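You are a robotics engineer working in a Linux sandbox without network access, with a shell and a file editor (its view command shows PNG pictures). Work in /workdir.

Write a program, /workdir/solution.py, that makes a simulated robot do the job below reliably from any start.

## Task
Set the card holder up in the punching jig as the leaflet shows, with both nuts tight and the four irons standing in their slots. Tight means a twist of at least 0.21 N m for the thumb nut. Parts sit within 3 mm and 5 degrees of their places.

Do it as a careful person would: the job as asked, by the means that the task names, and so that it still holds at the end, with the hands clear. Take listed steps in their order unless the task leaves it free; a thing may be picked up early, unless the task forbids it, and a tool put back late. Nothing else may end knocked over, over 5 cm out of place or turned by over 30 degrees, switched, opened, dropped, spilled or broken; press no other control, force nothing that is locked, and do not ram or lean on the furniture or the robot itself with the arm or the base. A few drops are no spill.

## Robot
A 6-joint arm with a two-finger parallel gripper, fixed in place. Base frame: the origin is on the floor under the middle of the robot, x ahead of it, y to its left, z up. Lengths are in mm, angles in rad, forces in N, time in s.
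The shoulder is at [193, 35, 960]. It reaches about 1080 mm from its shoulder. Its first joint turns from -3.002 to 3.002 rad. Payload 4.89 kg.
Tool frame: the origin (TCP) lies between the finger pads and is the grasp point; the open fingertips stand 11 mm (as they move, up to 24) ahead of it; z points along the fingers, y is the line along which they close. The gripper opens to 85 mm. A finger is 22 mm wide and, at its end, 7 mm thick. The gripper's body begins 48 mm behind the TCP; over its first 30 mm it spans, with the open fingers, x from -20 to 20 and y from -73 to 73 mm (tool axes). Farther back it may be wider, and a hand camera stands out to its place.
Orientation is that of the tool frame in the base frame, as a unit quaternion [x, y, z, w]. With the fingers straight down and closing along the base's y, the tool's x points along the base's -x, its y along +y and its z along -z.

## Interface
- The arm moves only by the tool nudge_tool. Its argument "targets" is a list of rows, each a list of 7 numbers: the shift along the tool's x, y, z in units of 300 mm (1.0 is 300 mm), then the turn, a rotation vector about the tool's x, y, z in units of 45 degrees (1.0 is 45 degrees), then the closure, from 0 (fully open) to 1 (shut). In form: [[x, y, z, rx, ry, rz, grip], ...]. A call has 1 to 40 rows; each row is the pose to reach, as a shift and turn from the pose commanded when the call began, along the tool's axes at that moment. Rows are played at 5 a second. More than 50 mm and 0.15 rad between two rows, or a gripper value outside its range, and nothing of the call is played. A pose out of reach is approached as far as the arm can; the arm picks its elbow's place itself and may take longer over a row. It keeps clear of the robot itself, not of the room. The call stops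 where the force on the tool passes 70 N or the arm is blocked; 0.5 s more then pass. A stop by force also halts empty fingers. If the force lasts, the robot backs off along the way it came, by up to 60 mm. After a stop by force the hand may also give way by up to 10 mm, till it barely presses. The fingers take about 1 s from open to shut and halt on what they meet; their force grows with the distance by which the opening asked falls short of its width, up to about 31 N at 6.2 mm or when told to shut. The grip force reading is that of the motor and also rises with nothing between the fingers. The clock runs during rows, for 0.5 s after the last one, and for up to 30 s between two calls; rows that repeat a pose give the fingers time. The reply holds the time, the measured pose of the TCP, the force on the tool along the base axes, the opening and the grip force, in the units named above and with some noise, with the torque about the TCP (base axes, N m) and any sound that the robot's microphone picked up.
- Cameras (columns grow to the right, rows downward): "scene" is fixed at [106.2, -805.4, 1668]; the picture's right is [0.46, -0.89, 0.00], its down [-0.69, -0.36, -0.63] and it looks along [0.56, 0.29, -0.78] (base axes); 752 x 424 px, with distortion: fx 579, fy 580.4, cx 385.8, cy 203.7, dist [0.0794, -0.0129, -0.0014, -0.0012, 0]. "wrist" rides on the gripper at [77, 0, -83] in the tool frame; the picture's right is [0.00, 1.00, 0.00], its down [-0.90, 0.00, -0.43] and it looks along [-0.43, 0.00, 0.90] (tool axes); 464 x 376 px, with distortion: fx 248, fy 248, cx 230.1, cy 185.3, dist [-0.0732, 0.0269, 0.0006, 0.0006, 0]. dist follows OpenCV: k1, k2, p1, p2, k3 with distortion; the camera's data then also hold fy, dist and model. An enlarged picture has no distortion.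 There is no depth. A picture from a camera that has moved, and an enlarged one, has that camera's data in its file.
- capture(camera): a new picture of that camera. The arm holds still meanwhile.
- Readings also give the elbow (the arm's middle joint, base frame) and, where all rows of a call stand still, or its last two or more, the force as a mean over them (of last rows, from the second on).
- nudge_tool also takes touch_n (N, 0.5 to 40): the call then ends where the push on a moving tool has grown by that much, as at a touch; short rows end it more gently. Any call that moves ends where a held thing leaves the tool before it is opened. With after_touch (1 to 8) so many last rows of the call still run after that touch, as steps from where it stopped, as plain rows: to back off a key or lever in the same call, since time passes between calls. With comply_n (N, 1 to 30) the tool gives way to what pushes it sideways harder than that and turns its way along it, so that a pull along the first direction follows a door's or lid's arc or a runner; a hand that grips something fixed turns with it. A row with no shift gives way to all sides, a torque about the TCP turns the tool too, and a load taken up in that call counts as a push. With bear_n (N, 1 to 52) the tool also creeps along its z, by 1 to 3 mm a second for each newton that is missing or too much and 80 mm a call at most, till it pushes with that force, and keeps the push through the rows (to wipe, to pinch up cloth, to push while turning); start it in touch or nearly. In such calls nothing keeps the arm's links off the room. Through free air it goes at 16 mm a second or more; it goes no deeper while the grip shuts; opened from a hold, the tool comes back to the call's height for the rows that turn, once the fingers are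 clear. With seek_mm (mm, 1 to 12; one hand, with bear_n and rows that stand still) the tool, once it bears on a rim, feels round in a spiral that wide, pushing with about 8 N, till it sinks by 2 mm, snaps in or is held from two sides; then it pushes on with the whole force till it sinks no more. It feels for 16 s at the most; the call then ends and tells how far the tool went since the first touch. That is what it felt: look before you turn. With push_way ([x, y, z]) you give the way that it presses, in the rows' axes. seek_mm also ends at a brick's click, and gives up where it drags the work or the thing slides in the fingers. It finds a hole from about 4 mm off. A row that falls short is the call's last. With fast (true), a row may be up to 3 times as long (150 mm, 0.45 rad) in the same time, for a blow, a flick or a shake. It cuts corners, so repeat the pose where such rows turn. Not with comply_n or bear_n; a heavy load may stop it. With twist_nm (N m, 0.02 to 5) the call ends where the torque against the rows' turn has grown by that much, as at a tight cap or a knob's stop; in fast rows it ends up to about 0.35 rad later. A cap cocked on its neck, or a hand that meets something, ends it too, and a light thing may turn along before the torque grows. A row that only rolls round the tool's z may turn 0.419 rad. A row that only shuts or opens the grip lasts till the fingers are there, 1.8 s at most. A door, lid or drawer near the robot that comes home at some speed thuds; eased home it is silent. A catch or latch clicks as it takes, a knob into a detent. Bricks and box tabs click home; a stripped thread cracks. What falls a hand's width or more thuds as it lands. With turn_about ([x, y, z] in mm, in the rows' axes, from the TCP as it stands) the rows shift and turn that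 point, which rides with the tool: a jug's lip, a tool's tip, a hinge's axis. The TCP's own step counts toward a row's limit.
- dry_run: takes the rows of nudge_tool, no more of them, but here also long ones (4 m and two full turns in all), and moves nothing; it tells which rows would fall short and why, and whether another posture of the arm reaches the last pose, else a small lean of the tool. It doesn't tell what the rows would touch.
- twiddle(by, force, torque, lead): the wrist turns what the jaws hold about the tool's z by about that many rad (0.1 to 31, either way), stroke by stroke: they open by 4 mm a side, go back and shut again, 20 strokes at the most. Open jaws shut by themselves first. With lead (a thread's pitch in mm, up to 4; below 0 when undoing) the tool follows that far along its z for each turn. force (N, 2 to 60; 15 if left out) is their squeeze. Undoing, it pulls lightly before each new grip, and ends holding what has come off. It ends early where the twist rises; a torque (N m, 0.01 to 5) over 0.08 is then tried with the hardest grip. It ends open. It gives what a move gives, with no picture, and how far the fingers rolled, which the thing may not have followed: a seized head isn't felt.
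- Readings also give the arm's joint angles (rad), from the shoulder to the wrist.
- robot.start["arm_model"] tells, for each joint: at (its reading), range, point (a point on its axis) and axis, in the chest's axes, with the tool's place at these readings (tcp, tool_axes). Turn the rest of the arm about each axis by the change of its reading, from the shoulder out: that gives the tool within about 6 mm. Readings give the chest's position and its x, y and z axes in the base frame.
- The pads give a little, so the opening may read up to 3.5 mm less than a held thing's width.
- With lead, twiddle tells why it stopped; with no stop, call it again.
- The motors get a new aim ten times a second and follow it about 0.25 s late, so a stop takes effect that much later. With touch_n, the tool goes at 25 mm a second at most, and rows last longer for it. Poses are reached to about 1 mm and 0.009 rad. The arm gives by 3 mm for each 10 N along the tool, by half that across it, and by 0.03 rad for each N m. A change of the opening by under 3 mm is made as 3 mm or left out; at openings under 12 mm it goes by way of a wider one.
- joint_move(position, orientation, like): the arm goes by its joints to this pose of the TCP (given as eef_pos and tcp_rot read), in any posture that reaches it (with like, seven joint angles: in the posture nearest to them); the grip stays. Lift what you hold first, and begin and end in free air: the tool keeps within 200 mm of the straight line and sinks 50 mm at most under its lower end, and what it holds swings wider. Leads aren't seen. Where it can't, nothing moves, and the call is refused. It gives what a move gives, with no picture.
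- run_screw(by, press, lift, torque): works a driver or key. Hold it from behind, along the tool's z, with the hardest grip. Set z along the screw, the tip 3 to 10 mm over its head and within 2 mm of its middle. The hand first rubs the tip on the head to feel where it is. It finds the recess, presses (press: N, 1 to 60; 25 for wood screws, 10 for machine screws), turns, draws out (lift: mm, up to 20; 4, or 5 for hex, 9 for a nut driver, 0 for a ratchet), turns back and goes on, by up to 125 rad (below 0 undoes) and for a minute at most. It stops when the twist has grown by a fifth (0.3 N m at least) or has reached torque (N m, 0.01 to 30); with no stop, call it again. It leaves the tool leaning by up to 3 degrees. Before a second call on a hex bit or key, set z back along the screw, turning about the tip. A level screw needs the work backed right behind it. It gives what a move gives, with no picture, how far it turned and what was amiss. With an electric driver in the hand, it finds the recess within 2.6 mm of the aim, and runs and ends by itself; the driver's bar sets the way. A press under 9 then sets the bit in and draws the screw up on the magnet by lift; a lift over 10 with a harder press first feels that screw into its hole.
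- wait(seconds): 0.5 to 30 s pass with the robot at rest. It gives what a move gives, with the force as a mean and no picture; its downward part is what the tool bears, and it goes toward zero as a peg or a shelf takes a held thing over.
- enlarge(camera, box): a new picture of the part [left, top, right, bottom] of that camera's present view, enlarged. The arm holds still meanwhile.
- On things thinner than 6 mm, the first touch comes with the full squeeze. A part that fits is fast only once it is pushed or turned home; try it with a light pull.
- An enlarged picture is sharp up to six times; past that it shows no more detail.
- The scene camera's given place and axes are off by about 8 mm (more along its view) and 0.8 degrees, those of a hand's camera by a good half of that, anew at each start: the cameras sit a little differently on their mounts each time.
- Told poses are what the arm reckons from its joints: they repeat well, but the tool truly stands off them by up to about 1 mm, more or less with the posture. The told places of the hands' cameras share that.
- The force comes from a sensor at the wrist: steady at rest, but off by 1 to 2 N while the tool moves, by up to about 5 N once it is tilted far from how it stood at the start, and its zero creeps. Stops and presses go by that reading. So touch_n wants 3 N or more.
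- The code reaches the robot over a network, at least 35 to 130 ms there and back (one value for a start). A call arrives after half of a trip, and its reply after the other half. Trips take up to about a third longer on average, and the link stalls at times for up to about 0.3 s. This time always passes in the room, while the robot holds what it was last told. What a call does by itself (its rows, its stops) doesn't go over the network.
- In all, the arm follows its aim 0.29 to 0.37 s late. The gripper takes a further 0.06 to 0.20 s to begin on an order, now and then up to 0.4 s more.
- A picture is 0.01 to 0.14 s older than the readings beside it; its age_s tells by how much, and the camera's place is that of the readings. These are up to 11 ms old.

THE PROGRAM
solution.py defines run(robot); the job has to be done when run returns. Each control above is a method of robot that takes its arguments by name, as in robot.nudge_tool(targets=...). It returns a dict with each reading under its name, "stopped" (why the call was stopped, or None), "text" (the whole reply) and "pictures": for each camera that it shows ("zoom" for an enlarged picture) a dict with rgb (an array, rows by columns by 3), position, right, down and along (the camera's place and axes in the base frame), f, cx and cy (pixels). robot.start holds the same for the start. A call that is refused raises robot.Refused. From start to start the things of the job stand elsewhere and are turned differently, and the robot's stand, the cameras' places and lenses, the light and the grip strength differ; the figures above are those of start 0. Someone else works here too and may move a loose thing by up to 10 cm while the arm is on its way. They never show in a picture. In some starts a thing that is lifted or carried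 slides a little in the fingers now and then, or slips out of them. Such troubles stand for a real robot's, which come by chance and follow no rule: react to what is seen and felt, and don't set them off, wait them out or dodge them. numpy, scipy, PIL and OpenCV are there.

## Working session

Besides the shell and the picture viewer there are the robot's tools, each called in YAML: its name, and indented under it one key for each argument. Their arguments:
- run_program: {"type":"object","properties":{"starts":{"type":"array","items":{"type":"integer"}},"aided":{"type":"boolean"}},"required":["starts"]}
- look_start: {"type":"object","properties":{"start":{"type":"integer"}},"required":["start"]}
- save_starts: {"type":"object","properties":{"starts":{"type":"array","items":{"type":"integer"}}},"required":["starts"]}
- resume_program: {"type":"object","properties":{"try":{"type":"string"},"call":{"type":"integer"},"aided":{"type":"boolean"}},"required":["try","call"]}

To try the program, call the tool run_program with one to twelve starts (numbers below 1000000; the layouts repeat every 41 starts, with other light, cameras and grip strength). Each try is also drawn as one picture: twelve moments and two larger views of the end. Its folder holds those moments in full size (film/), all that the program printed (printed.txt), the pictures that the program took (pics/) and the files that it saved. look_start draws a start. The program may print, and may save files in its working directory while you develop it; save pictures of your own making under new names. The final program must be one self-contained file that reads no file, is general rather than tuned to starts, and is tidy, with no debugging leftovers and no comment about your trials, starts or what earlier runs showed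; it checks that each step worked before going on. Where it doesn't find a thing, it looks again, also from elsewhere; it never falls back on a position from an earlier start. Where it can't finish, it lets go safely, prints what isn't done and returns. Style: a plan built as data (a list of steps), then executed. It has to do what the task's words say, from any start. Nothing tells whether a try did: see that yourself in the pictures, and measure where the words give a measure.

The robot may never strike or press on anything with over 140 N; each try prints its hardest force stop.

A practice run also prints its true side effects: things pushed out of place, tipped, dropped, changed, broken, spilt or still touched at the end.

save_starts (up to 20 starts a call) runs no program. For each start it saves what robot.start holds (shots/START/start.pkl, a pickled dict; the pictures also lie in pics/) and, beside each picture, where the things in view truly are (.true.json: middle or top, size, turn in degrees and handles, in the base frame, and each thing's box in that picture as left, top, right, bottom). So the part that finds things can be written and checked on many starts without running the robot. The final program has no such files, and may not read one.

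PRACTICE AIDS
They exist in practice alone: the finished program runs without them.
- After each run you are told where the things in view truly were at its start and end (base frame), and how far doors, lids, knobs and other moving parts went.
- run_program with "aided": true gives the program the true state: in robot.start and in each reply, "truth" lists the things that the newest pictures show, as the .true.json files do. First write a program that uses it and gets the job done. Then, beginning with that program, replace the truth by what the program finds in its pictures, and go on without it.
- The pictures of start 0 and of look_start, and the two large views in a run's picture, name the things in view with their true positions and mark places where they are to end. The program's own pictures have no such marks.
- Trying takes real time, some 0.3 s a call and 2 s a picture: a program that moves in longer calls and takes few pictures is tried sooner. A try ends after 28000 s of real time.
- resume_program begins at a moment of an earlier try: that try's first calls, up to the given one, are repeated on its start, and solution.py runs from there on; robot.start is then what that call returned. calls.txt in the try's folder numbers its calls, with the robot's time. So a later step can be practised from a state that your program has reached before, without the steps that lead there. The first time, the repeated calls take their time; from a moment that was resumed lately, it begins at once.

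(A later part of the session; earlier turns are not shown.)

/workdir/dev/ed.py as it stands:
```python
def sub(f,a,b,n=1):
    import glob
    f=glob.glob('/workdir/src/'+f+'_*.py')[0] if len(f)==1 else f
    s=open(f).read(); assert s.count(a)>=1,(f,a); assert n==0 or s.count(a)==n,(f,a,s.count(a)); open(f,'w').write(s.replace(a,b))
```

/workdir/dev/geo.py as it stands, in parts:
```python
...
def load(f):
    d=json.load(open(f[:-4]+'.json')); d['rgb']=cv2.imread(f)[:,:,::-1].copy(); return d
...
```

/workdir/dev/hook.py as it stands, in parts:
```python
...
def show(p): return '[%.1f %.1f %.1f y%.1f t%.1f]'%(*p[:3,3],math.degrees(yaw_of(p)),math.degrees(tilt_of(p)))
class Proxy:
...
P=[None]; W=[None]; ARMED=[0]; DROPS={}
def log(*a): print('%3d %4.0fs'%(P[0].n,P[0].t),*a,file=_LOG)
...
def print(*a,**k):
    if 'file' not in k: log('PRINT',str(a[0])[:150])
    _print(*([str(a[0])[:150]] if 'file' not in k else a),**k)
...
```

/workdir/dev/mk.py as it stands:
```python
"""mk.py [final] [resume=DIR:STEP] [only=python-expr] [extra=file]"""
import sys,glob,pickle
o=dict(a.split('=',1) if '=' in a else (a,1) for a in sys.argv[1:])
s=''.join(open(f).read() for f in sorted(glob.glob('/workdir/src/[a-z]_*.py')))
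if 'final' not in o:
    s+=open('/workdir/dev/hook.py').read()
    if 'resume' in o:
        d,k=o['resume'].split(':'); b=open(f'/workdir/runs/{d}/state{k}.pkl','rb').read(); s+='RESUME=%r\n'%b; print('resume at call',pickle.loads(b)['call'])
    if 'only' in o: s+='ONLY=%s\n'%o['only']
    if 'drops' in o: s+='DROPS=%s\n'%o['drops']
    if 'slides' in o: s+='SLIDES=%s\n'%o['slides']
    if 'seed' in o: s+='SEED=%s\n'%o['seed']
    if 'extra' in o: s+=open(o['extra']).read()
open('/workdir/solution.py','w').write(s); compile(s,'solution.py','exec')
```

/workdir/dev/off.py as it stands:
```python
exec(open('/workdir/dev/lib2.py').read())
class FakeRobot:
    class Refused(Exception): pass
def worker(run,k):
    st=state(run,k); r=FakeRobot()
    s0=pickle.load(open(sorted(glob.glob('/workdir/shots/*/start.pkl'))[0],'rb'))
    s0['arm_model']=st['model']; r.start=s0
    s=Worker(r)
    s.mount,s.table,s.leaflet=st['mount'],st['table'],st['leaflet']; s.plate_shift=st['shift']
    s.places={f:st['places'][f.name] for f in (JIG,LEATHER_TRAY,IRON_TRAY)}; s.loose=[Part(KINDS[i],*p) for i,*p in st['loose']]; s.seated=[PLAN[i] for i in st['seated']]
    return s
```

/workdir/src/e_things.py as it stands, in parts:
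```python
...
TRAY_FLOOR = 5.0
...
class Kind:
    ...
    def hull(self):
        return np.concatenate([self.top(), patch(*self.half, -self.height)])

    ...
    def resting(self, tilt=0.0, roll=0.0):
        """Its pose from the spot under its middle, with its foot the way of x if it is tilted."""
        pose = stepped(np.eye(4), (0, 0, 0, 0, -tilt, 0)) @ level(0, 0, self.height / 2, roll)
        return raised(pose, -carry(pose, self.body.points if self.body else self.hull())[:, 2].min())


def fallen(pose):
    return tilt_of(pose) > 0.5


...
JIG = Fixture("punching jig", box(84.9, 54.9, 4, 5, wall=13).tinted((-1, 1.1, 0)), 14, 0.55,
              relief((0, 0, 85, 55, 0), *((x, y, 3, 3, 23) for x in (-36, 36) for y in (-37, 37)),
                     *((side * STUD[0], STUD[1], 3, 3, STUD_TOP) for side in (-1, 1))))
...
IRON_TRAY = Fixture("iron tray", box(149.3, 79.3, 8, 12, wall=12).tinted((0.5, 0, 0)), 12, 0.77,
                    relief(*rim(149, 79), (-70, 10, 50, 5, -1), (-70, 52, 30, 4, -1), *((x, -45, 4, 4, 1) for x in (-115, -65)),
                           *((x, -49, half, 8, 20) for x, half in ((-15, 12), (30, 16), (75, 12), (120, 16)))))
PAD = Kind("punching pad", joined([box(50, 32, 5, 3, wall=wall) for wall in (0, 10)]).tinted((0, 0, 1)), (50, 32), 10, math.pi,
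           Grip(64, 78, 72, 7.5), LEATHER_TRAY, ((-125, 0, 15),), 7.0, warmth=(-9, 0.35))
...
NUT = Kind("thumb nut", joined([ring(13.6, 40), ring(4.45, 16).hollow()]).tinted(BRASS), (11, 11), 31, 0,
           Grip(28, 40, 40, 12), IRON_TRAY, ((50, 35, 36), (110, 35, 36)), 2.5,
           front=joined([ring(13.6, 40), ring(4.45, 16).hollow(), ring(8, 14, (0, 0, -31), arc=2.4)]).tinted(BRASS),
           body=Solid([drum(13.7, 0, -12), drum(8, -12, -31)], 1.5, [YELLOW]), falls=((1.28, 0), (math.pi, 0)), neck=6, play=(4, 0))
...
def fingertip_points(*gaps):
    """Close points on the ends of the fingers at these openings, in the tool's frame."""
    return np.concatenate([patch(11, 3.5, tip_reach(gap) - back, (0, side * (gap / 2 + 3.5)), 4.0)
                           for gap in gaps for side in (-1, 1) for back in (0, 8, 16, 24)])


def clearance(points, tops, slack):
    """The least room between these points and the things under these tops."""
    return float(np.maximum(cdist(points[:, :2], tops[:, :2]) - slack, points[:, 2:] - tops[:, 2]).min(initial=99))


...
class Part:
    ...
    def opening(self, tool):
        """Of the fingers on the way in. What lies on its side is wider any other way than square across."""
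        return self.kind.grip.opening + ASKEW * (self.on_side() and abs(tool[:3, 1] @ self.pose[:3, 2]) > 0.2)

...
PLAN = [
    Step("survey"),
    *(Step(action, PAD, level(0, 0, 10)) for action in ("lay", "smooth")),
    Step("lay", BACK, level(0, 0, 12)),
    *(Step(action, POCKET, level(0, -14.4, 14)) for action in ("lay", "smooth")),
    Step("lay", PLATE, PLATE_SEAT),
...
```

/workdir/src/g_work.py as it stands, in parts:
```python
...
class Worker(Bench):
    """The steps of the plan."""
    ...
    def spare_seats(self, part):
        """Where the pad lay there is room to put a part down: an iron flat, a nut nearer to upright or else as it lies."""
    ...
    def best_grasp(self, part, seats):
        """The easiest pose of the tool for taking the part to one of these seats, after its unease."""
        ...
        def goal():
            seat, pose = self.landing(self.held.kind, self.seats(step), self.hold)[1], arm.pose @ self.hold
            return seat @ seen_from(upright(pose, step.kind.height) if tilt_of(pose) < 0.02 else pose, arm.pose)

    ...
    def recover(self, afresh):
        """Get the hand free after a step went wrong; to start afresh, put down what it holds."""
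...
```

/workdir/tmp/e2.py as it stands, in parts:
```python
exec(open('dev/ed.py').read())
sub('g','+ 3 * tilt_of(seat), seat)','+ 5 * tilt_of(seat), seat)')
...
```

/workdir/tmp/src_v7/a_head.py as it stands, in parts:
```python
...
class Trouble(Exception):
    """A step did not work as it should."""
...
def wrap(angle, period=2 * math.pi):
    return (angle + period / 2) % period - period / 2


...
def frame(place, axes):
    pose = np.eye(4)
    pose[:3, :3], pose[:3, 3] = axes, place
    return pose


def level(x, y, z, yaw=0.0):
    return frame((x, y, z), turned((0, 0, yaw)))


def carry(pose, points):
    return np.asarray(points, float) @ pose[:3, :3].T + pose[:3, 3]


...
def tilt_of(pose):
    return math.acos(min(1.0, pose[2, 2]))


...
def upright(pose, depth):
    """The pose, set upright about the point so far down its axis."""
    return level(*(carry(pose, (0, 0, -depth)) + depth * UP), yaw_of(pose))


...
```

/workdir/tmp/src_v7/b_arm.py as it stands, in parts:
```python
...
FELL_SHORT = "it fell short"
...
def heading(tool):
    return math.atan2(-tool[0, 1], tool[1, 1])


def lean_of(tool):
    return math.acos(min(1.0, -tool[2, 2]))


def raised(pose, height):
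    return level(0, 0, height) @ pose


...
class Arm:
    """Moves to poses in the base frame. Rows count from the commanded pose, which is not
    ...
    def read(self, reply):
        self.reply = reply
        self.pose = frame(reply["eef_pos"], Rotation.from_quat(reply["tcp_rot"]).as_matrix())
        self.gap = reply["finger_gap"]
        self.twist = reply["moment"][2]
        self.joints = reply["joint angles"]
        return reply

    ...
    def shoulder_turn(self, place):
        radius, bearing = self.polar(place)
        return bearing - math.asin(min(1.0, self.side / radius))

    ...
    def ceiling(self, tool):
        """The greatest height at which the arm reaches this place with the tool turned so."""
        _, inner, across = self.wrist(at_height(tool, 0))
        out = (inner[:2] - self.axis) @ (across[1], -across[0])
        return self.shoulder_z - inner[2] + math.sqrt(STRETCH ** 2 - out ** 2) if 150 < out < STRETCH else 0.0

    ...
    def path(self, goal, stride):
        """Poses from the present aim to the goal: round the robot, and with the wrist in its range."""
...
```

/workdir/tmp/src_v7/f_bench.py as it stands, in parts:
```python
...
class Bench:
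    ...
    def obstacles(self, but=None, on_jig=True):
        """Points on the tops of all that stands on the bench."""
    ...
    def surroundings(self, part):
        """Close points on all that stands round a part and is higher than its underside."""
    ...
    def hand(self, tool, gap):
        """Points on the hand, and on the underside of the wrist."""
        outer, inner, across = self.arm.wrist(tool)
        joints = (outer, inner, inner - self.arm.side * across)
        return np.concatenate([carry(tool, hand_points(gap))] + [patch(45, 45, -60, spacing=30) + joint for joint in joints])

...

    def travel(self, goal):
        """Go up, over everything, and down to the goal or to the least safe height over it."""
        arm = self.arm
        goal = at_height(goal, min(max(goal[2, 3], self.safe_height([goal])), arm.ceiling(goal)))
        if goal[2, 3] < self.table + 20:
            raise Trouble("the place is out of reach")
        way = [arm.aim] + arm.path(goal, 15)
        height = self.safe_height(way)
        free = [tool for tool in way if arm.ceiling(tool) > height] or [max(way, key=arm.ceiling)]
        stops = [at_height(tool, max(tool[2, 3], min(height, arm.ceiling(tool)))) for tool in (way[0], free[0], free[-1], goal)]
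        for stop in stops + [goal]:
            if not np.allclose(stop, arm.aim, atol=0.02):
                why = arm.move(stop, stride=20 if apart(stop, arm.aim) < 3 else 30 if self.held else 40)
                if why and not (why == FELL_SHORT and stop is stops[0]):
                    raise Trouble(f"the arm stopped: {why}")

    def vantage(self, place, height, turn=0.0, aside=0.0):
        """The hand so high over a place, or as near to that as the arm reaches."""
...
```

```bash
cd /workdir; for r in runs/053_*; do echo == $r; grep -E "PRINT|DROP|STOP|SOUND|NOT FOUND|-> no" $r/log.txt | cut -c1-150; done
```

```text
== runs/053_start228
 45   78s    STOP nudge_tool stopped in row 11: the held thing left the tool; the commanded pose is [825.4, -96.8, 831.3]
 45   78s PRINT lay the punching pad: the arm stopped: stopped in row 11: the held thing left the tool; the commanded pose is now the measured one
 90  144s PRINT CYCLE 0 ok 18s
 92  146s PRINT drop the arm stopped: it fell short
== runs/053_start247
 66  105s PRINT CYCLE 0 ok 16s
 70  111s DROP [600.8 -666.8 830.1 y-136.0 t18.9]
 92  142s PRINT CYCLE 1 ok 28s
 96  150s DROP [616.8 -696.2 823.0 y138.8 t17.9]
100  157s PRINT the arm stopped: it fell short
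110  171s  study [594.0 -673.7 785.4 y-80.8 t2.2] -> no [617.2 -681.9 809.7 y-89.6 t3.1] 0.17 T[ 24.6 -26.9 -32.8] y20 t73
124  183s  PRINT plan tilt 1.25 -> 1.25 open 40 lean 0.15 room -0.6 off-axis 0
132  199s  PRINT picked gap 27.3
147  228s  PRINT plan tilt 1.26 -> 0.00 open 40 lean 0.60 room 27.4 off-axis 0
154  242s  PRINT picked gap 27.6
179  279s PRINT CYCLE 2 ok 126s
185  295s DROP [596.8 -701.8 808.6 y21.7 t19.1]
210  328s PRINT CYCLE 3 ok 30s
215  337s DROP [604.1 -693.9 827.3 y-93.9 t33.8]
226  350s  study [589.6 -706.6 786.1 y4.4 t1.5] -> no [583.8 -685.2 775.1 y13.1 t5.1] 0.19 T[ 3.2 -8.8 -0.1] y20 t72
240  363s  PRINT plan tilt 1.30 -> 1.30 open 51 lean 0.60 room 14.0 off-axis 57
242  368s PRINT the arm stopped: it fell short
244  371s  PRINT plan tilt 1.30 -> 1.30 open 51 lean 0.60 room 14.0 off-axis 57
245  373s PRINT the arm stopped: it fell short
247  376s  PRINT plan tilt 1.30 -> 1.30 open 51 lean 0.60 room 14.0 off-axis 57
248  378s PRINT the arm stopped: it fell short
250  381s  PRINT plan tilt 1.30 -> 1.30 open 51 lean 0.60 room 14.0 off-axis 57
251  383s PRINT the arm stopped: it fell short
253  386s  PRINT plan tilt 1.30 -> 1.30 open 51 lean 0.60 room 14.0 off-axis 57
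254  389s PRINT the arm stopped: it fell short
256  391s  PRINT plan tilt 1.30 -> 1.30 open 51 lean 0.60 room 14.0 off-axis 57
263  408s  PRINT picked gap 36.9
278  437s  PRINT plan tilt 1.26 -> 0.00 open 40 lean 0.60 room 44.2 off-axis 0
285  453s  PRINT picked gap 26.7
307  487s PRINT CYCLE 4 ok 147s
313  501s DROP [602.9 -670.1 832.4 y104.8 t19.0]
316  507s PRINT the arm stopped: it fell short
340  536s PRINT CYCLE 5 ok 33s
== runs/053_start250
 62  102s PRINT CYCLE 0 ok 16s
 66  111s DROP [611.6 -746.3 813.2 y174.5 t22.1]
 89  146s PRINT CYCLE 1 ok 32s
 93  152s DROP [613.7 -742.1 827.4 y-78.7 t18.6]
102  163s  study [615.2 -752.1 786.8 y-80.9 t0.2] -> no [596.9 -760.3 778.4 y-76.3 t6.3] 0.20 T[ 2.2 -0.2 -3.5] y48 t72
115  175s  PRINT plan tilt 1.25 -> 1.25 open 40 lean 0.45 room 11.9 off-axis 0
126  199s  PRINT picked gap 27.7
141  227s  PRINT plan tilt 1.27 -> 0.00 open 40 lean 0.60 room 27.0 off-axis 0
148  242s  PRINT picked gap 26.6
171  278s PRINT CYCLE 2 ok 123s
177  293s DROP [591.9 -774.0 821.1 y138.4 t21.3]
204  331s PRINT CYCLE 3 ok 35s
206  335s PRINT drop the arm stopped: it fell short
== runs/053_start254
 71  114s PRINT CYCLE 0 ok 18s
 77  127s DROP [557.3 633.1 821.5 y-147.7 t27.4]
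 86  141s  study [588.9 624.7 786.4 y-0.1 t0.0] -> no [581.1 636.5 821.3 y-4.8 t7.3] 0.13 T[-17.9  -4.  -40.4] y16 t28
102  160s  NOT FOUND [555.7 628.3 784.6 y2.3 t15.2] 0.26 T[ 2.8  0.6 -4.2] y9 t28
121  191s PRINT CYCLE 1 ok 61s
126  202s DROP [592.4 619.7 836.2 y1.1 t18.0]
136  214s  study [561.1 628.6 785.8 y1.9 t18.1] -> no [556.9 648.7 785.7 y-2.5 t14.1] 0.17 T[ 2.1  2.  -4.2] y87 t90
148  225s  PRINT plan tilt 1.58 -> 1.58 open 51 lean 0.45 room 4.1 off-axis 89
160  250s  PRINT picked gap 30.7
175  278s  PRINT plan tilt 1.54 -> 0.00 open 40 lean 0.90 room 16.8 off-axis 0
182  297s  PRINT picked gap 26.6
207  337s PRINT CYCLE 2 ok 132s
213  352s DROP [592.3 627.8 831.8 y-175.0 t19.1]
228  369s  PRINT plan tilt 1.19 -> 1.19 open 40 lean 0.45 room 2.6 off-axis 0
237  390s  PRINT picked gap 27.4
252  418s  PRINT plan tilt 1.22 -> 0.00 open 40 lean 0.60 room 27.7 off-axis 0
260  437s  PRINT picked gap 27.8
283  472s PRINT CYCLE 3 ok 117s
288  484s DROP [558.5 608.1 837.2 y61.7 t18.0]
311  512s PRINT CYCLE 4 ok 25s
317  525s DROP [594.5 629.1 818.8 y179.2 t21.8]
346  560s  PRINT plan tilt 1.29 -> 1.29 open 51 lean 0.15 room 9.3 off-axis 56
353  574s  PRINT picked gap 36.6
367  601s  PRINT plan tilt 1.30 -> 0.00 open 40 lean 0.60 room 25.7 off-axis 0
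374  618s  PRINT picked gap 26.6
398  657s PRINT CYCLE 5 ok 129s
== runs/053_start258
 67  112s PRINT CYCLE 0 ok 17s
 72  122s DROP [588.1 602.6 831.2 y97.7 t27.4]
 79  132s  study [592.8 615.8 785.9 y-4.4 t0.0] -> no [583.5 626.6 824.0 y-0.1 t10.0] 0.11 T[-51.1  -3.  -38.2] y-4 t0
 98  153s  study [522.7 567.8 769.3 y-46.2 t89.7] -> no [522.1 568.3 768.6 y-29.9 t86.7] 0.53 T[-1.5  0.4  1.3] y90 t90
 98  153s  study [522.8 566.9 774.2 y-30.9 t73.3] -> no [522.1 568.3 768.6 y-29.9 t86.7] 0.53 T[-1.5  0.4  1.3] y90 t90
142  199s  study [534.6 616.3 774.2 y127.2 t73.3] -> no [535.8 616.4 784.2 y119.5 t47.9] 0.27 T[ 1.8 -5.5 -3.8] y57 t0
148  207s  study [232.1 565.6 826.5 y8.5 t0.0] -> no [220.1 578.8 781.7 y17.7 t9.4] 0.13 T[ 3.163e+02 -1.860e+01  1.000e-01] y42 t90
148  207s PRINT the thumb nut is not to be found
156  219s  study [592.8 615.8 785.9 y-4.4 t0.0] -> no [583.4 626.4 824.8 y0.0 t3.3] 0.10 T[-51.8  -4.6 -38.8] y-4 t0
174  238s  study [522.7 567.6 769.4 y-30.9 t89.4] -> no [522.3 567.8 770.1 y-28.4 t85.9] 0.42 T[-1.7  0.9  0. ] y88 t90
174  238s  study [522.8 566.9 774.2 y-30.9 t73.3] -> no [522.3 567.8 770.1 y-28.4 t85.9] 0.42 T[-1.7  0.9  0. ] y88 t90
185  254s  study [532.4 616.4 785.0 y81.4 t41.6] -> no [533.2 616.7 784.4 y95.4 t39.2] 0.52 T[-0.8 -5.5 -2.4] y81 t0
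185  254s  study [533.8 615.8 774.2 y92.8 t73.3] -> no [533.2 616.7 784.4 y95.4 t39.2] 0.52 T[-0.8 -5.5 -2.4] y81 t0
190  260s  study [460.2 665.2 774.2 y-96.3 t73.3] -> no [463.4 660.5 782.5 y-93.4 t60.3] 0.23 T[ 69.4 -26.1  -4.8] y89 t0
225  294s  study [534.9 617.3 774.2 y137.5 t73.3] -> no [536.0 616.7 784.4 y127.4 t47.8] 0.26 T[ 2.7 -4.9 -3.9] y49 t0
231  302s  study [232.1 565.6 826.5 y8.5 t0.0] -> no [220.4 579.0 780.6 y17.4 t2.3] 0.13 T[313.8 -18.6   1.4] y43 t90
231  302s PRINT the thumb nut is not to be found
239  314s  study [592.8 615.8 785.9 y-4.4 t0.0] -> no [585.3 627.6 821.3 y-8.7 t9.0] 0.11 T[-53.3  -4.2 -35.5] y5 t0
253  328s  PRINT plan tilt 1.58 -> 1.58 open 51 lean 0.15 room 4.2 off-axis 60
262  352s  PRINT picked gap 36.3
277  381s  PRINT plan tilt 1.56 -> 0.00 open 40 lean 0.90 room 28.6 off-axis 0
284  401s  PRINT picked gap 26.9
308  441s PRINT CYCLE 1 ok 316s
313  455s DROP [591.0 607.5 832.9 y106.5 t17.5]
327  470s  PRINT plan tilt 3.12 -> 1.75 open 40 lean 0.30 room 8.0 off-axis 1
336  496s  PRINT picked gap 26.9
352  532s  PRINT plan tilt 1.32 -> 0.00 open 40 lean 0.75 room 37.0 off-axis 0
359  551s  PRINT picked gap 27.1
383  590s PRINT CYCLE 2 ok 132s
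389  605s DROP [605.2 616.5 836.1 y0.0 t20.4]
403  620s  PRINT plan tilt 1.28 -> 1.28 open 51 lean 0.30 room 2.8 off-axis 56
411  638s  PRINT picked gap 36.8
426  667s  PRINT plan tilt 1.32 -> 0.00 open 40 lean 0.75 room 32.8 off-axis 0
434  688s  PRINT picked gap 27.1
457  726s PRINT CYCLE 3 ok 117s
463  740s DROP [581.5 599.1 824.4 y-79.2 t24.3]
485  768s  PRINT plan tilt 1.31 -> 1.31 open 51 lean 0.30 room 10.8 off-axis 57
495  793s  PRINT picked gap 36.3
510  820s  PRINT plan tilt 1.28 -> 0.00 open 40 lean 0.60 room 27.4 off-axis 0
517  838s  PRINT picked gap 26.9
540  875s PRINT CYCLE 4 ok 132s
546  889s DROP [579.5 611.4 819.3 y56.4 t20.5]
570  920s PRINT CYCLE 5 ok 28s
== runs/053_start262
 67  106s PRINT CYCLE 0 ok 16s
 72  115s DROP [900.5 12.6 815.0 y-120.6 t24.4]
 82  129s  study [921.9 10.9 785.8 y-48.2 t0.0] -> no [905.3 13.2 784.3 y-48.3 t6.5] 0.16 T[ 0.2  1.  -6.4] y83 t72
 95  141s  PRINT plan tilt 1.29 -> 1.29 open 51 lean 0.30 room 10.8 off-axis 56
101  157s  PRINT picked gap 36.6
116  183s  PRINT plan tilt 1.27 -> 0.00 open 40 lean 0.60 room 48.7 off-axis 0
123  201s  PRINT picked gap 27.8
148  239s PRINT CYCLE 1 ok 121s
154  252s DROP [902.1 -4.3 815.6 y-81.7 t21.5]
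179  286s PRINT CYCLE 2 ok 30s
184  296s DROP [887.7 23.8 823.0 y47.0 t18.0]
196  311s  study [901.2 -12.5 786.6 y4.4 t0.8] -> no [902.0 9.5 825.4 y8.9 t4.4] 0.06 T[ -8.8  21.4 -39.5] y59 t0
217  336s PRINT CYCLE 3 ok 36s
222  347s DROP [920.2 0.2 833.9 y150.5 t17.1]
253  386s PRINT CYCLE 4 ok 36s
259  397s DROP [929.1 8.6 822.1 y103.9 t29.8]
267  409s  study [929.2 -1.4 785.2 y8.9 t1.4] -> no [947.6 15.7 786.3 y0.0 t7.7] 0.24 T[ 0.6 -0.8 -9.4] y-32 t73
279  420s  PRINT plan tilt 1.30 -> 0.00 open 40 lean 0.30 room -0.9 off-axis 0
286  437s  PRINT picked gap 27.4
311  479s PRINT CYCLE 5 ok 79s
```

```bash
cd /workdir && sed -n '/CYCLE 3/,/CYCLE 4/p' runs/053_start247/log.txt | cut -c1-170 | head -30; sed -n '/CYCLE 0/,/plan tilt/p' runs/053_start258/log.txt | cut -c1-170 | grep -v leads | head -8;  sed -n '/STEP 21/,/STEP 22/p' runs/052_start228/log.txt | cut -c1-170; python3 -c "
import pickle
st=pickle.load(open('runs/053_start247/state1.pkl','rb'))
for k,v in st['model'].items(): print(k,v)"; grep -c "fell short" runs/04[89]*/printed.txt runs/05*/printed.txt | grep -v ":0"
```

```text
210  328s PRINT CYCLE 3 ok 30s
215  337s DROP [604.1 -693.9 827.3 y-93.9 t33.8]
226  350s  study [589.6 -706.6 786.1 y4.4 t1.5] -> no [583.8 -685.2 775.1 y13.1 t5.1] 0.19 T[ 3.2 -8.8 -0.1] y20 t72
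233  355s  leads 615,-629,t0 587,-692,t73 620,-631,t180 587,-692,t73 584,-685,t180 626,-632,t73
240  363s  study [584.2 -677.9 774.2 y-79.1 t73.3] -> OK [582.4 -679.7 770.3 y-70.3 t74.4] 0.64 T[0.4 0.7 0.9] y-77 t72
240  363s  grasp unease 25.9 lean 0.45 wrist 0.1
240  363s  grasp unease 12.7 lean 0.60 wrist -1.8
240  363s  PRINT plan tilt 1.30 -> 1.30 open 51 lean 0.60 room 14.0 off-axis 57
242  368s PRINT the arm stopped: it fell short
244  371s  grasp unease 25.9 lean 0.45 wrist 0.1
244  371s  grasp unease 12.7 lean 0.60 wrist -1.8
244  371s  PRINT plan tilt 1.30 -> 1.30 open 51 lean 0.60 room 14.0 off-axis 57
245  373s PRINT the arm stopped: it fell short
247  376s  grasp unease 25.9 lean 0.45 wrist 0.1
247  376s  grasp unease 12.7 lean 0.60 wrist -1.8
247  376s  PRINT plan tilt 1.30 -> 1.30 open 51 lean 0.60 room 14.0 off-axis 57
248  378s PRINT the arm stopped: it fell short
250  381s  grasp unease 25.9 lean 0.45 wrist 0.1
250  381s  grasp unease 12.7 lean 0.60 wrist -1.8
250  381s  PRINT plan tilt 1.30 -> 1.30 open 51 lean 0.60 room 14.0 off-axis 57
251  383s PRINT the arm stopped: it fell short
253  386s  grasp unease 25.9 lean 0.45 wrist 0.1
253  386s  grasp unease 12.7 lean 0.60 wrist -1.8
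253  386s  PRINT plan tilt 1.30 -> 1.30 open 51 lean 0.60 room 14.0 off-axis 57
254  389s PRINT the arm stopped: it fell short
256  391s  grasp unease 25.9 lean 0.45 wrist 0.1
256  391s  grasp unease 12.7 lean 0.60 wrist -1.8
256  391s  PRINT plan tilt 1.30 -> 1.30 open 51 lean 0.60 room 14.0 off-axis 57
258  397s  found [582.4 -679.7 770.3 y-70.3 t74.4] 0.68 T[0.4 0.7 0.9] y-77 t72
263  408s  PRINT picked gap 36.9
 67  112s PRINT CYCLE 0 ok 17s
 72  122s DROP [588.1 602.6 831.2 y97.7 t27.4]
 79  132s  study [592.8 615.8 785.9 y-4.4 t0.0] -> no [583.5 626.6 824.0 y-0.1 t10.0] 0.11 T[-51.1  -3.  -38.2] y-4 t0
 98  153s  study [522.7 567.8 769.3 y-46.2 t89.7] -> no [522.1 568.3 768.6 y-29.9 t86.7] 0.53 T[-1.5  0.4  1.3] y90 t90
 98  153s  study [522.8 566.9 774.2 y-30.9 t73.3] -> no [522.1 568.3 768.6 y-29.9 t86.7] 0.53 T[-1.5  0.4  1.3] y90 t90
105  162s  study [533.8 615.8 774.2 y92.8 t73.3] -> OK [532.4 616.5 784.6 y79.4 t43.2] 0.59 T[-2.7 -5.8 -3.3] y-83 t0
142  199s  study [534.6 616.3 774.2 y127.2 t73.3] -> no [535.8 616.4 784.2 y119.5 t47.9] 0.27 T[ 1.8 -5.5 -3.8] y57 t0
148  207s  study [232.1 565.6 826.5 y8.5 t0.0] -> no [220.1 578.8 781.7 y17.7 t9.4] 0.13 T[ 3.163e+02 -1.860e+01  1.000e-01] y42 t90
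938 1495s STEP 21 stand the right narrow stitching iron (real 1572s)
941 1500s  found [623.9 -650.9 859.7 y-95.0 t0.0] 0.74 T[ 1.1 -2.1  0.3] y1 t4
947 1513s    STOP nudge_tool INJECTED: the held thing left the tool [696.2, -534.0, 990.6]
947 1513s    SOUND heard: thud
947 1513s PRINT stand the right narrow stitching iron: the arm stopped: INJECTED: the held thing left the tool
954 1519s  leads 696,-641,t90 694,-641,t90 696,-639,t90
960 1528s  study [746.5 -653.8 761.8 y-104.6 t90.0] -> OK [745.7 -651.9 759.2 y-103.0 t90.1] 0.74 T[ 0.5  0.1 -0.3] y-0 t90
960 1528s  grasp unease 71.7 lean 0.00 wrist -0.7
960 1528s  grasp unease 2.9 lean 0.15 wrist 2.4
963 1539s  found [745.7 -651.9 759.2 y-103.0 t90.1] 0.74 T[ 0.5  0.1 -0.3] y-0 t90
966 1544s PRINT stand the right narrow stitching iron: the fingers met something on their way down
975 1558s  study [745.7 -651.9 759.2 y-103.0 t90.1] -> OK [745.8 -651.5 759.3 y-103.0 t90.4] 0.67 T[ 0.4 -0.3 -0.6] y0 t90
975 1558s  grasp unease 72.5 lean 0.00 wrist -0.7
975 1558s  grasp unease 3.8 lean 0.30 wrist 2.4
976 1563s PRINT stand the right narrow stitching iron: the arm stopped: it fell short
978 1566s  grasp unease 72.5 lean 0.00 wrist -0.7
978 1566s  grasp unease 3.7 lean 0.30 wrist 2.4
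980 1572s  found [745.8 -651.5 759.3 y-103.0 t90.4] 0.74 T[ 0.4 -0.3 -0.6] y0 t90
994 1606s  put down [743.3 94.8 759.6 y-6.9 t90.1]
1000 1614s  study [743.3 94.8 759.6 y-6.9 t90.1] -> OK [743.5 95.2 759.9 y-8.7 t87.7] 0.58 T[-1.4 -1.1  1.2] y1 t90
1000 1614s  grasp unease 4.1 lean 0.75 wrist 1.4
1002 1623s  found [743.5 95.2 759.9 y-8.7 t87.7] 0.74 T[-1.4 -1.1  1.2] y1 t90
1014 1644s  glance punching jig 0.30 [-0.2 -0.4 40.1 y0.0 t0.0]
1015 1644s  held SLID steady 0.30 drop -0.2 ahead 0.0 best 0.72 gap 8.0 T[-0.1 -0.2  0.4] y-1 t3
1019 1648s  held SLID steady 0.36 drop 0.3 ahead 0.3 best 0.78 gap 8.0 T[-0.  -0.5  1.2] y-1 t3
1025 1662s  insert short -1.1 [-0.1 -0.1] [-0.5, 0.1, 0.6]
1026 1663s  lean [-2.8, 1.6, 1.0] [-0.8 -0.   1.3]
1031 1670s  placed [-0.6 3.5 0.1 y-0.9 t4.4] 0.93 T[0.7 0.1 0.2] y-1 t3
1031 1670s STEP 22 stand the left wide stitching iron (real 1724s)
at [-0.32707, 0.00489, 0.0, 1.81113, 1.81532, 1.5708, -0.32638]
range [[-2.96706, 2.96706], [-1.65806, 1.95477], [0.0, 0.0], [0.03491, 2.86234], [-1.15192, 4.76475], [-2.96706, 2.96706], [-3.05433, 3.05433]]
point [[60.0, 0.0, 0.0], [104.3, 130.7, 0.0], [104.3, 130.7, 0.0], [64.2, 6.0, 425.0], [424.3, -116.2, 329.9], [465.1, 4.1, 329.9], [559.7, -28.0, 229.8]]
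axis [[0.0, 0.0, 1.0], [0.3213, 0.947, 0.0], [0.0, 0.0, 0.0], [0.3213, 0.947, 0.0], [-0.3213, -0.947, 0.0], [-0.947, 0.3213, 0.0007], [-0.0007, 0.0001, -1.0]]
slides [False, False, False, False, False, False, False]
tcp [559.7, -28.0, 87.7]
tool_axes [[-1.0, 0.0008, 0.0007], [0.0008, 1.0, 0.0001], [-0.0007, 0.0001, -1.0]]
runs/052_start228/printed.txt:1
runs/053_start228/printed.txt:1
runs/053_start250/printed.txt:1
```

```bash
cd /workdir && cat > dev/x_short.py <<'E'

def run(robot):
    P[0]=Proxy(robot); s=Worker(P[0]); arm=s.arm
    s.loose=[p for p in s.loose if p.kind is not PAD]
    part=[p for p in s.loose if p.kind is NUT][1]
    r=NUT.resting(1.30,0); part.pose=level(582.4,-679.7,770.3,math.radians(-70.3))@frame((0,0,0),r[:3,:3]); part.astray=True
    u,tool=s.best_grasp(part,s.spare_seats(part)); arm.opening=part.opening(tool); log('tool',show(tool),lean_of(tool),arm.ceiling(tool),'from',show(arm.aim),arm.joints)
    _play=Arm.play
    def play(a,poses,**o):
        log('play',len(poses),*['%.0f/%.0f'%(p[2,3],a.ceiling(p)) for p in poses[::3]],'end',np.round(poses[-1][:3,3]),'%.2f'%lean_of(poses[-1]))
        r=_play(a,poses,**o); log('  ->',r,np.round(a.pose[:3,3]),'%.2f'%lean_of(a.pose),a.joints,'ceil %.0f'%a.ceiling(a.pose),a.reply['text'][:330].replace('\n',' | ')); return r
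    Arm.play=play
    for k in range(3):
        try: s.travel(raised(tool,35)); break
        except Trouble as t: log('PRINT',t); s.recover(0)
E
python3 dev/mk.py resume=053_start247:1 extra=dev/x_short.py
```

```text
resume at call 31
```

resume_program:
  try: "053_start247"
  call: 240
  aided: true

```text
start 247: the program ran to its end; ended at 378 s after 10 calls; force stops 0; side effects: none; picture: runs/054_start247/film.png
truly, at the start (base frame, mm): punching jig middle [670.0, -310.0, 775.0], turned -90.0 degrees; punching pad middle [638.0, 118.0, 760.0], turned -88.0 degrees; tan back panel middle [637.0, -7.0, 764.0], turned -92.0 degrees; brown pocket panel middle [637.0, -132.0, 764.0], turned -87.0 degrees; clear guide plate middle [611.0, -510.0, 779.0], turned -89.0 degrees; fibre washer middle [536.0, -466.0, 765.0], turned -89.0 degrees; fibre washer middle [536.0, -516.0, 765.0], turned -89.0 degrees; narrow stitching iron middle [534.0, -656.0, 807.0], turned -89.0 degrees; narrow stitching iron middle [533.0, -566.0, 807.0], turned -89.0 degrees; wide stitching iron middle [534.0, -701.0, 807.0], turned -89.0 degrees; wide stitching iron middle [533.0, -611.0, 807.0], turned -89.0 degrees; thumb nut middle [617.0, -630.0, 770.0], turned -89.0 degrees; thumb nut middle [618.0, -690.0, 770.0], turned -89.0 degrees; leather tray middle [637.0, -7.0, 756.0], turned -90.0 degrees
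truly, at the end (base frame, mm): punching jig middle [670.0, -310.0, 775.0], turned -90.0 degrees; punching pad middle [670.0, -310.0, 769.0], turned -91.0 degrees; clear guide plate middle [611.0, -510.0, 779.0], turned -89.0 degrees; fibre washer middle [536.0, -466.0, 765.0], turned -89.0 degrees; fibre washer middle [536.0, -516.0, 765.0], turned -89.0 degrees; narrow stitching iron middle [534.0, -656.0, 807.0], turned -89.0 degrees; narrow stitching iron middle [533.0, -566.0, 807.0], turned -89.0 degrees; wide stitching iron middle [534.0, -701.0, 807.0], turned -89.0 degrees; wide stitching iron middle [533.0, -611.0, 807.0], turned -89.0 degrees; thumb nut middle [617.0, -630.0, 770.0], turned -89.0 degrees; thumb nut middle [588.0, -693.0, 767.0], turned -147.0 degrees; iron tray middle [582.0, -580.0, 765.0], turned -89.0 degrees; punching leaflet middle [775.0, -707.0, 883.0], turned -102.0 degrees
```

```bash
cd /workdir && cut -c1-620 runs/054_start247/log.txt
```

```text
 31    0s  grasp unease 12.6 lean 0.60 wrist -1.8
 31    0s tool [591.8 -688.6 784.0 y-130.3 t145.6] 0.6 1098.2632191597925 from [617.9 -676.2 870.9 y118.2 t179.8] [-1.035, 1.087, 0.0, 0.599, 1.686, 1.567, 0.044]
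 31    0s play 2 879/982 end [ 618. -676.  879.] 0.00
 32  365s   -> None [ 618. -676.  878.] 0.00 [-1.035, 1.084, 0.0, 0.586, 1.67, 1.567, 0.044] ceil 983 time: 365.2 | eef_pos: [617.9, -675.7, 878.1] | tcp_rot: [0.514, 0.858, 0.001, 0.001] | wrist_force: [0.2, 0.4, 0.1] | moment: [-0.04, 0.02, -0.01] | finger_gap: 51.3 | finger_force: 0.0 | joint angles: [-1.035, 1.084, 0.0, 0.586, 1.67, 1.567, 0.044] | elbow: [258.0, -319.1, 1159.1] | joints allow a turn about the tool's z of: [2.967, -2.967] | che
 32  365s play 21 879/972 879/895 879/768 879/0 879/0 879/910 879/1053 end [ 592. -688.  879.] 0.59
 33  367s   -> it fell short [ 610. -678.  878.] 0.15 [-1.025, 1.333, 0.0, 0.054, 1.251, 1.641, -0.456] ceil 845 time: 367.4 | eef_pos: [609.6, -677.6, 878.2] | tcp_rot: [0.277, 0.958, 0.02, -0.074] | wrist_force: [0.0, 0.6, 0.8] | moment: [-0.08, -0.02, 0.01] | finger_gap: 51.3 | finger_force: 0.0 | joint angles: [-1.025, 1.333, 0.0, 0.054, 1.251, 1.641, -0.456] | elbow: [280.9, -348.8, 1059.9] | out of reach, approached as far as the arm can: row 7 (row 7
 33  367s PRINT the arm stopped: it fell short
 33  367s play 3 878/845 end [ 610. -678.  878.] 0.15
 34  369s   -> None [ 610. -678.  878.] 0.15 [-1.025, 1.333, 0.0, 0.054, 1.251, 1.641, -0.456] ceil 845 time: 369.0 | eef_pos: [609.6, -677.5, 878.2] | tcp_rot: [0.277, 0.958, 0.02, -0.074] | wrist_force: [-0.2, 0.6, 0.6] | mean force: [-0.04, 0.48, 0.6] | moment: [-0.09, -0.05, 0.01] | finger_gap: 59.1 | finger_force: 0.1 | joint angles: [-1.025, 1.333, 0.0, 0.054, 1.251, 1.641, -0.456] | elbow: [280.9, -348.8, 1059.9] | joints allow a turn about th
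 34  369s play 5 888/845 918/845 end [ 610. -678.  918.] 0.15
 35  370s   -> it fell short [ 608. -676.  897.] 0.15 [-1.025, 1.326, 0.0, 0.021, 1.216, 1.641, -0.457] ceil 866 time: 370.3 | eef_pos: [607.7, -676.1, 897.3] | tcp_rot: [0.277, 0.958, 0.018, -0.072] | wrist_force: [-0.7, 0.4, 0.2] | moment: [-0.05, -0.11, 0.0] | finger_gap: 59.1 | finger_force: 0.1 | joint angles: [-1.025, 1.326, 0.0, 0.021, 1.216, 1.641, -0.457] | elbow: [280.3, -349.0, 1062.9] | out of reach, approached as far as the arm can: row 3 (row 
 35  370s play 17 895/852 881/748 864/0 847/874 830/1010 819/1098 end [ 592. -689.  819.] 0.60
 36  372s   -> it fell short [ 607. -675.  894.] 0.16 [-1.023, 1.33, 0.0, 0.021, 1.213, 1.653, -0.499] ceil 865 time: 371.6 | eef_pos: [606.6, -675.4, 893.9] | tcp_rot: [0.254, 0.964, 0.017, -0.077] | wrist_force: [-0.6, 0.4, 0.0] | moment: [-0.05, -0.09, 0.0] | finger_gap: 59.1 | finger_force: 0.0 | joint angles: [-1.023, 1.33, 0.0, 0.021, 1.213, 1.653, -0.499] | elbow: [281.1, -349.0, 1061.0] | out of reach, approached as far as the arm can: row 2 (row 2
 36  372s PRINT the arm stopped: it fell short
 36  372s play 3 894/865 end [ 607. -675.  894.] 0.16
 37  373s   -> None [ 607. -675.  894.] 0.16 [-1.023, 1.33, 0.0, 0.021, 1.213, 1.653, -0.499] ceil 865 time: 373.2 | eef_pos: [606.6, -675.4, 894.0] | tcp_rot: [0.254, 0.964, 0.017, -0.077] | wrist_force: [-0.6, 0.2, 0.4] | mean force: [-0.41, 0.37, 0.24] | moment: [-0.02, -0.09, 0.01] | finger_gap: 67.2 | finger_force: 0.0 | joint angles: [-1.023, 1.33, 0.0, 0.021, 1.213, 1.653, -0.499] | elbow: [281.1, -349.0, 1061.0] | joints allow a turn about t
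 37  373s play 5 904/865 934/865 end [ 607. -675.  934.] 0.16
 38  374s   -> it fell short [ 606. -674.  904.] 0.16 [-1.023, 1.318, 0.0, 0.021, 1.204, 1.653, -0.499] ceil 871 time: 374.3 | eef_pos: [605.9, -674.3, 904.0] | tcp_rot: [0.254, 0.964, 0.017, -0.077] | wrist_force: [-0.2, -0.2, 0.6] | moment: [0.03, -0.05, -0.02] | finger_gap: 67.2 | finger_force: 0.0 | joint angles: [-1.023, 1.318, 0.0, 0.021, 1.204, 1.653, -0.499] | elbow: [280.9, -347.0, 1066.1] | out of reach, approached as far as the arm can: row 2 (ro
 38  374s play 12 903/859 895/779 887/771 879/875 end [ 597. -684.  878.] 0.44
 39  375s   -> it fell short [ 604. -674.  903.] 0.17 [-1.019, 1.319, 0.0, 0.021, 1.201, 1.665, -0.543] ceil 873 time: 375.4 | eef_pos: [604.4, -673.7, 902.6] | tcp_rot: [0.232, 0.969, 0.015, -0.082] | wrist_force: [-0.3, 0.4, 0.5] | moment: [-0.07, -0.06, 0.0] | finger_gap: 67.2 | finger_force: 0.0 | joint angles: [-1.019, 1.319, 0.0, 0.021, 1.201, 1.665, -0.543] | elbow: [281.9, -347.1, 1066.0] | out of reach, approached as far as the arm can: row 2 (row 
 39  375s PRINT the arm stopped: it fell short
 39  375s play 3 903/873 end [ 604. -674.  903.] 0.17
 40  377s   -> None [ 604. -674.  902.] 0.17 [-1.019, 1.318, 0.0, 0.023, 1.203, 1.667, -0.55] ceil 871 time: 376.9 | eef_pos: [604.4, -673.7, 902.5] | tcp_rot: [0.228, 0.97, 0.015, -0.083] | wrist_force: [-0.7, 0.9, 0.6] | mean force: [-0.63, 0.75, 0.49] | moment: [-0.12, -0.11, 0.01] | finger_gap: 75.3 | finger_force: 0.1 | joint angles: [-1.019, 1.318, 0.0, 0.023, 1.203, 1.667, -0.55] | elbow: [281.9, -347.1, 1066.0] | joints allow a turn about th
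 40  377s play 5 913/873 943/873 end [ 604. -674.  943.] 0.17
 41  378s   -> it fell short [ 604. -672.  912.] 0.17 [-1.019, 1.309, 0.0, 0.021, 1.194, 1.667, -0.552] ceil 882 time: 378.0 | eef_pos: [603.8, -672.4, 911.7] | tcp_rot: [0.228, 0.97, 0.014, -0.082] | wrist_force: [-0.7, 0.0, -0.2] | moment: [0.0, -0.1, -0.01] | finger_gap: 75.3 | finger_force: 0.1 | joint angles: [-1.019, 1.309, 0.0, 0.021, 1.194, 1.667, -0.552] | elbow: [280.8, -346.2, 1069.9] | out of reach, approached as far as the arm can: row 2 (row 2
```

```bash
cd /workdir && cat > tmp/e3.py <<'E'
exec(open('dev/ed.py').read())
sub('f','''    def travel(self, goal):
        """Go up, over everything, and down to the goal or to the least safe height over it."""
''','''    def hop(self, goal):
        """Go up, over everything, and down to the goal or to the least safe height over it. Returns whether the arm reached that far."""
''')
sub('f','''                if why and not (why == FELL_SHORT and stop is stops[0]):
                    raise Trouble(f"the arm stopped: {why}")
''','''                if why and why != FELL_SHORT:
                    raise Trouble(f"the arm stopped: {why}")
                if why and stop is not stops[0]:
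                    return False
        return True

    def travel(self, goal):
        """Hop to the goal. A hand that leans as it turns may swing the wrist out of reach; it then does its turn upright."""
        arm = self.arm
        if self.hop(goal):
            return
        for end in (arm.aim, goal):
            self.hop(self.vantage(end[:3, 3], 170, np.clip(wrap(heading(end) - arm.shoulder_turn(end[:3, 3])), -2.8, 2.8)))
        if not self.hop(goal):
            raise Trouble("the place is out of reach")
''')
E
python3 tmp/e3.py && python3 dev/mk.py resume=053_start247:1 extra=dev/x_short.py
```

```text
resume at call 31
```

resume_program:
  try: "053_start247"
  call: 240
  aided: true

```text
start 247: the program ran to its end; ended at 380 s after 9 calls; force stops 0; side effects: none; picture: runs/055_start247/film.png
truly, at the start (base frame, mm): punching jig middle [670.0, -310.0, 775.0], turned -90.0 degrees; punching pad middle [638.0, 118.0, 760.0], turned -88.0 degrees; tan back panel middle [637.0, -7.0, 764.0], turned -92.0 degrees; brown pocket panel middle [637.0, -132.0, 764.0], turned -87.0 degrees; clear guide plate middle [611.0, -510.0, 779.0], turned -89.0 degrees; fibre washer middle [536.0, -466.0, 765.0], turned -89.0 degrees; fibre washer middle [536.0, -516.0, 765.0], turned -89.0 degrees; narrow stitching iron middle [534.0, -656.0, 807.0], turned -89.0 degrees; narrow stitching iron middle [533.0, -566.0, 807.0], turned -89.0 degrees; wide stitching iron middle [534.0, -701.0, 807.0], turned -89.0 degrees; wide stitching iron middle [533.0, -611.0, 807.0], turned -89.0 degrees; thumb nut middle [617.0, -630.0, 770.0], turned -89.0 degrees; thumb nut middle [618.0, -690.0, 770.0], turned -89.0 degrees; leather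 tray middle [637.0, -7.0, 756.0], turned -90.0 degrees
truly, at the end (base frame, mm): punching jig middle [670.0, -310.0, 775.0], turned -90.0 degrees; punching pad middle [670.0, -310.0, 769.0], turned -91.0 degrees; tan back panel middle [637.0, -7.0, 764.0], turned -92.0 degrees; brown pocket panel middle [637.0, -132.0, 764.0], turned -87.0 degrees; clear guide plate middle [611.0, -510.0, 779.0], turned -89.0 degrees; fibre washer middle [536.0, -466.0, 765.0], turned -89.0 degrees; fibre washer middle [536.0, -516.0, 765.0], turned -89.0 degrees; narrow stitching iron middle [534.0, -656.0, 807.0], turned -89.0 degrees; narrow stitching iron middle [533.0, -566.0, 807.0], turned -89.0 degrees; wide stitching iron middle [534.0, -701.0, 807.0], turned -89.0 degrees; wide stitching iron middle [533.0, -611.0, 807.0], turned -89.0 degrees; thumb nut middle [617.0, -630.0, 770.0], turned -89.0 degrees; thumb nut middle [588.0, -693.0, 767.0], turned -147.0 degrees; iron tray middle [582.0, -580.0, 765.0], turned -89.0 degrees; punching leaflet middle [775.0, -707.0, 883.0], turned -102.0 degrees
```

```bash
cd /workdir && cut -c1-150 runs/055_start247/log.txt
cat > dev/q4.py <<'E'
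# how much room is there for an iron that has fallen in or by the iron tray, or a washer that lies by the irons?
exec(open('/workdir/dev/off.py').read())
runs=sorted(os.path.basename(r) for r in glob.glob('/workdir/runs/05[12]_start*') if os.path.exists(r+'/state20.pkl'))
rng=np.random.default_rng(0)
for what in ('iron','washer','nutjig','ironjig'):
  res=[]
  for run in runs:
    k={'iron':20,'washer':7,'nutjig':11,'ironjig':22}[what]
    s=worker(run,k); step=PLAN[k]
    part=[p for p in s.loose if p.kind is step.kind][0]; tray=s.places[IRON_TRAY]; kind=part.kind
    for n in range(3):
        while True:
            if what=='iron': where=tray@level(rng.uniform(-60,110),rng.uniform(-20,50),TRAY_FLOOR-12,rng.uniform(0,6.28)); part.pose=where@kind.resting(math.pi/2,rng.choice((0,math.pi/2)))
            if what=='washer': where=tray@level(rng.uniform(-135,-25),rng.uniform(-66,0),TRAY_FLOOR-12,0); part.pose=where@kind.resting()
            if what=='nutjig': where=s.places[JIG]@level(rng.uniform(-140,140),rng.uniform(-110,110),-14,rng.uniform(0,6.28)); part.pose=where@kind.resting(1.28)
            if what=='ironjig': where=s.places[JIG]@level(rng.uniform(-170,170),rng.uniform(-140,140),-14,rng.uniform(0,6.28)); part.pose=where@kind.resting(math.pi/2,rng.choice((0,math.pi/2)))
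            part.astray=True; sur=s.surroundings(part); pts=carry(part.pose,kind.hull() if what=='washer' else np.array([(0,0,-z) for z in np.linspace(0,kind.height,12)]))
            if not len(sur) or cdist(pts[:,:2],sur[:,:2]).min()>(13 if kind is NUT else 5): break
        seats,spare=s.seats(step),s.spare_seats(part); tops=s.obstacles(but=part)
        u,tool=s.best_grasp(part,seats); use=seats
        if fallen(part.pose) and (kind is NUT or u>5.5): u,tool=s.best_grasp(part,spare); use=spare
        room=clearance(s.hand(tool,part.opening(tool)),tops,5); tips=clearance(carry(tool,fingertip_points(part.opening(tool),kind.grip.width)),s.surroundings(part),2)
        res.append((room,tips,u))
  res=np.array(res); print(what,len(res),'room<1 %.2f tips<0 %.2f unreachable %.2f'%((res[:,0]<1).mean(),(res[:,1]<0).mean(),(res[:,2]>90).mean()),np.sort(res[:,0])[:6].round(1),np.sort(res[:,1])[:6].round(1),flush=True)
E
time python3 dev/q4.py
```

```text
 31    0s  grasp unease 12.6 lean 0.60 wrist -1.8
 31    0s tool [591.8 -688.6 784.0 y-130.3 t145.6] 0.6 1098.2632191597925 from [617.8 -676.1 870.6 y118.2 t179.8] [-1.035, 1.087, 0.0, 0.599, 1.686, 1
 31    0s play 2 879/982 end [ 618. -676.  879.] 0.00
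 32  365s   -> None [ 618. -676.  879.] 0.00 [-1.035, 1.084, 0.0, 0.585, 1.669, 1.567, 0.044] ceil 982 time: 365.3 | eef_pos: [617.9, -675.9, 878.7] |
 32  365s play 21 879/972 879/896 879/769 879/0 879/0 879/910 879/1054 end [ 592. -688.  879.] 0.59
 33  367s   -> it fell short [ 610. -678.  878.] 0.15 [-1.025, 1.332, 0.0, 0.061, 1.255, 1.639, -0.457] ceil 844 time: 367.4 | eef_pos: [609.9, -677.8
 33  367s play 6 884/871 916/980 end [ 610. -678.  920.] 0.00
 34  369s   -> None [ 610. -678.  920.] 0.00 [-1.042, 1.059, 0.0, 0.525, 1.587, 1.574, -0.478] ceil 992 time: 369.3 | eef_pos: [610.1, -677.9, 919.9] 
 34  369s play 2 920/992 end [ 610. -678.  920.] 0.00
 35  370s   -> None [ 610. -678.  920.] 0.00 [-1.042, 1.059, 0.0, 0.525, 1.587, 1.574, -0.478] ceil 992 time: 370.4 | eef_pos: [610.1, -677.9, 919.8] 
 35  370s play 14 920/992 920/994 920/996 920/998 920/999 end [ 592. -689.  920.] 0.00
 36  374s   -> None [ 592. -688.  919.] 0.00 [-1.068, 1.045, 0.0, 0.555, 1.6, 1.571, -1.936] ceil 1001 time: 373.8 | eef_pos: [591.7, -688.1, 919.3] |
 36  374s play 2 920/999 end [ 592. -689.  920.] 0.00
 37  375s   -> None [ 592. -688.  919.] 0.00 [-1.068, 1.045, 0.0, 0.555, 1.6, 1.571, -1.936] ceil 1001 time: 374.9 | eef_pos: [591.7, -688.1, 919.3] |
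 37  375s play 8 914/1008 881/1059 855/1098 end [ 592. -689.  855.] 0.60
 38  377s   -> None [ 591. -688.  855.] 0.60 [-0.915, 1.063, 0.0, 0.831, 2.03, 2.152, -1.822] ceil 1096 time: 377.2 | eef_pos: [591.4, -688.5, 855.2] 
 38  377s play 2 855/1098 end [ 592. -689.  855.] 0.60
 39  378s   -> None [ 591. -689.  855.] 0.60 [-0.915, 1.063, 0.0, 0.831, 2.03, 2.152, -1.822] ceil 1096 time: 378.3 | eef_pos: [591.3, -688.6, 855.3] 
 39  378s play 5 848/1098 819/1098 end [ 592. -689.  819.] 0.60
 40  380s   -> None [ 591. -689.  819.] 0.60 [-0.915, 1.103, 0.0, 0.848, 2.087, 2.152, -1.822] ceil 1096 time: 380.0 | eef_pos: [591.3, -688.6, 819.1]Traceback (most recent call last):
  File "/workdir/dev/q4.py", line 21, in <module>
    if fallen(part.pose) and (kind is NUT or u>5.5): u,tool=s.best_grasp(part,spare); use=spare
                                                            ~~~~~~~~~~~~^^^^^^^^^^^^
  File "<string>", line 1279, in best_grasp
  File "<string>", line 1253, in landing
  File "<string>", line 1253, in <genexpr>
  File "<string>", line 1251, in unease
  File "<string>", line 110, in lean_of
ValueError: math domain error

real	0m14.863s
user	0m11.035s
sys	0m4.012s
```

```bash
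cd /workdir && grep -n "acos\|asin\|sqrt" src/*.py && cat > tmp/e4.py <<'E'
exec(open('dev/ed.py').read())
sub('a','return math.acos(min(1.0, pose[2, 2]))','return math.atan2(math.hypot(pose[0, 2], pose[1, 2]), pose[2, 2])')
sub('b','return math.acos(min(1.0, -tool[2, 2]))','return math.pi - tilt_of(tool)')
E
python3 tmp/e4.py && time python3 dev/q4.py
```

```text
src/a_head.py:63:    return math.acos(min(1.0, pose[2, 2]))
src/b_arm.py:27:    return math.acos(min(1.0, -tool[2, 2]))
src/b_arm.py:76:        return bearing - math.asin(min(1.0, self.side / radius))
src/b_arm.py:92:        return self.shoulder_z - inner[2] + math.sqrt(STRETCH ** 2 - out ** 2) if 150 < out < STRETCH else 0.0
iron 42 room<1 0.05 tips<0 0.02 unreachable 0.00 [0.3 0.6 1.1 2.3 3.4 4.4] [-0.6  3.3  3.6  4.4  6.5  6.9]
washer 42 room<1 0.07 tips<0 0.07 unreachable 0.00 [-1.4 -0.2 -0.   1.7  2.1  2.3] [-1.  -0.7 -0.1  0.   0.1  0.6]
nutjig 42 room<1 0.07 tips<0 0.00 unreachable 0.00 [-4.4 -1.2 -1.1  3.1  7.4  8.1] [1.2 2.1 2.2 2.2 2.7 3. ]
ironjig 42 room<1 0.10 tips<0 0.00 unreachable 0.00 [-3.8 -2.1 -1.5 -0.1  5.1  7.4] [ 3.9  4.6  8.4  9.1 12.6 15. ]
real	3m5.363s
user	2m50.752s
sys	0m14.447s
```

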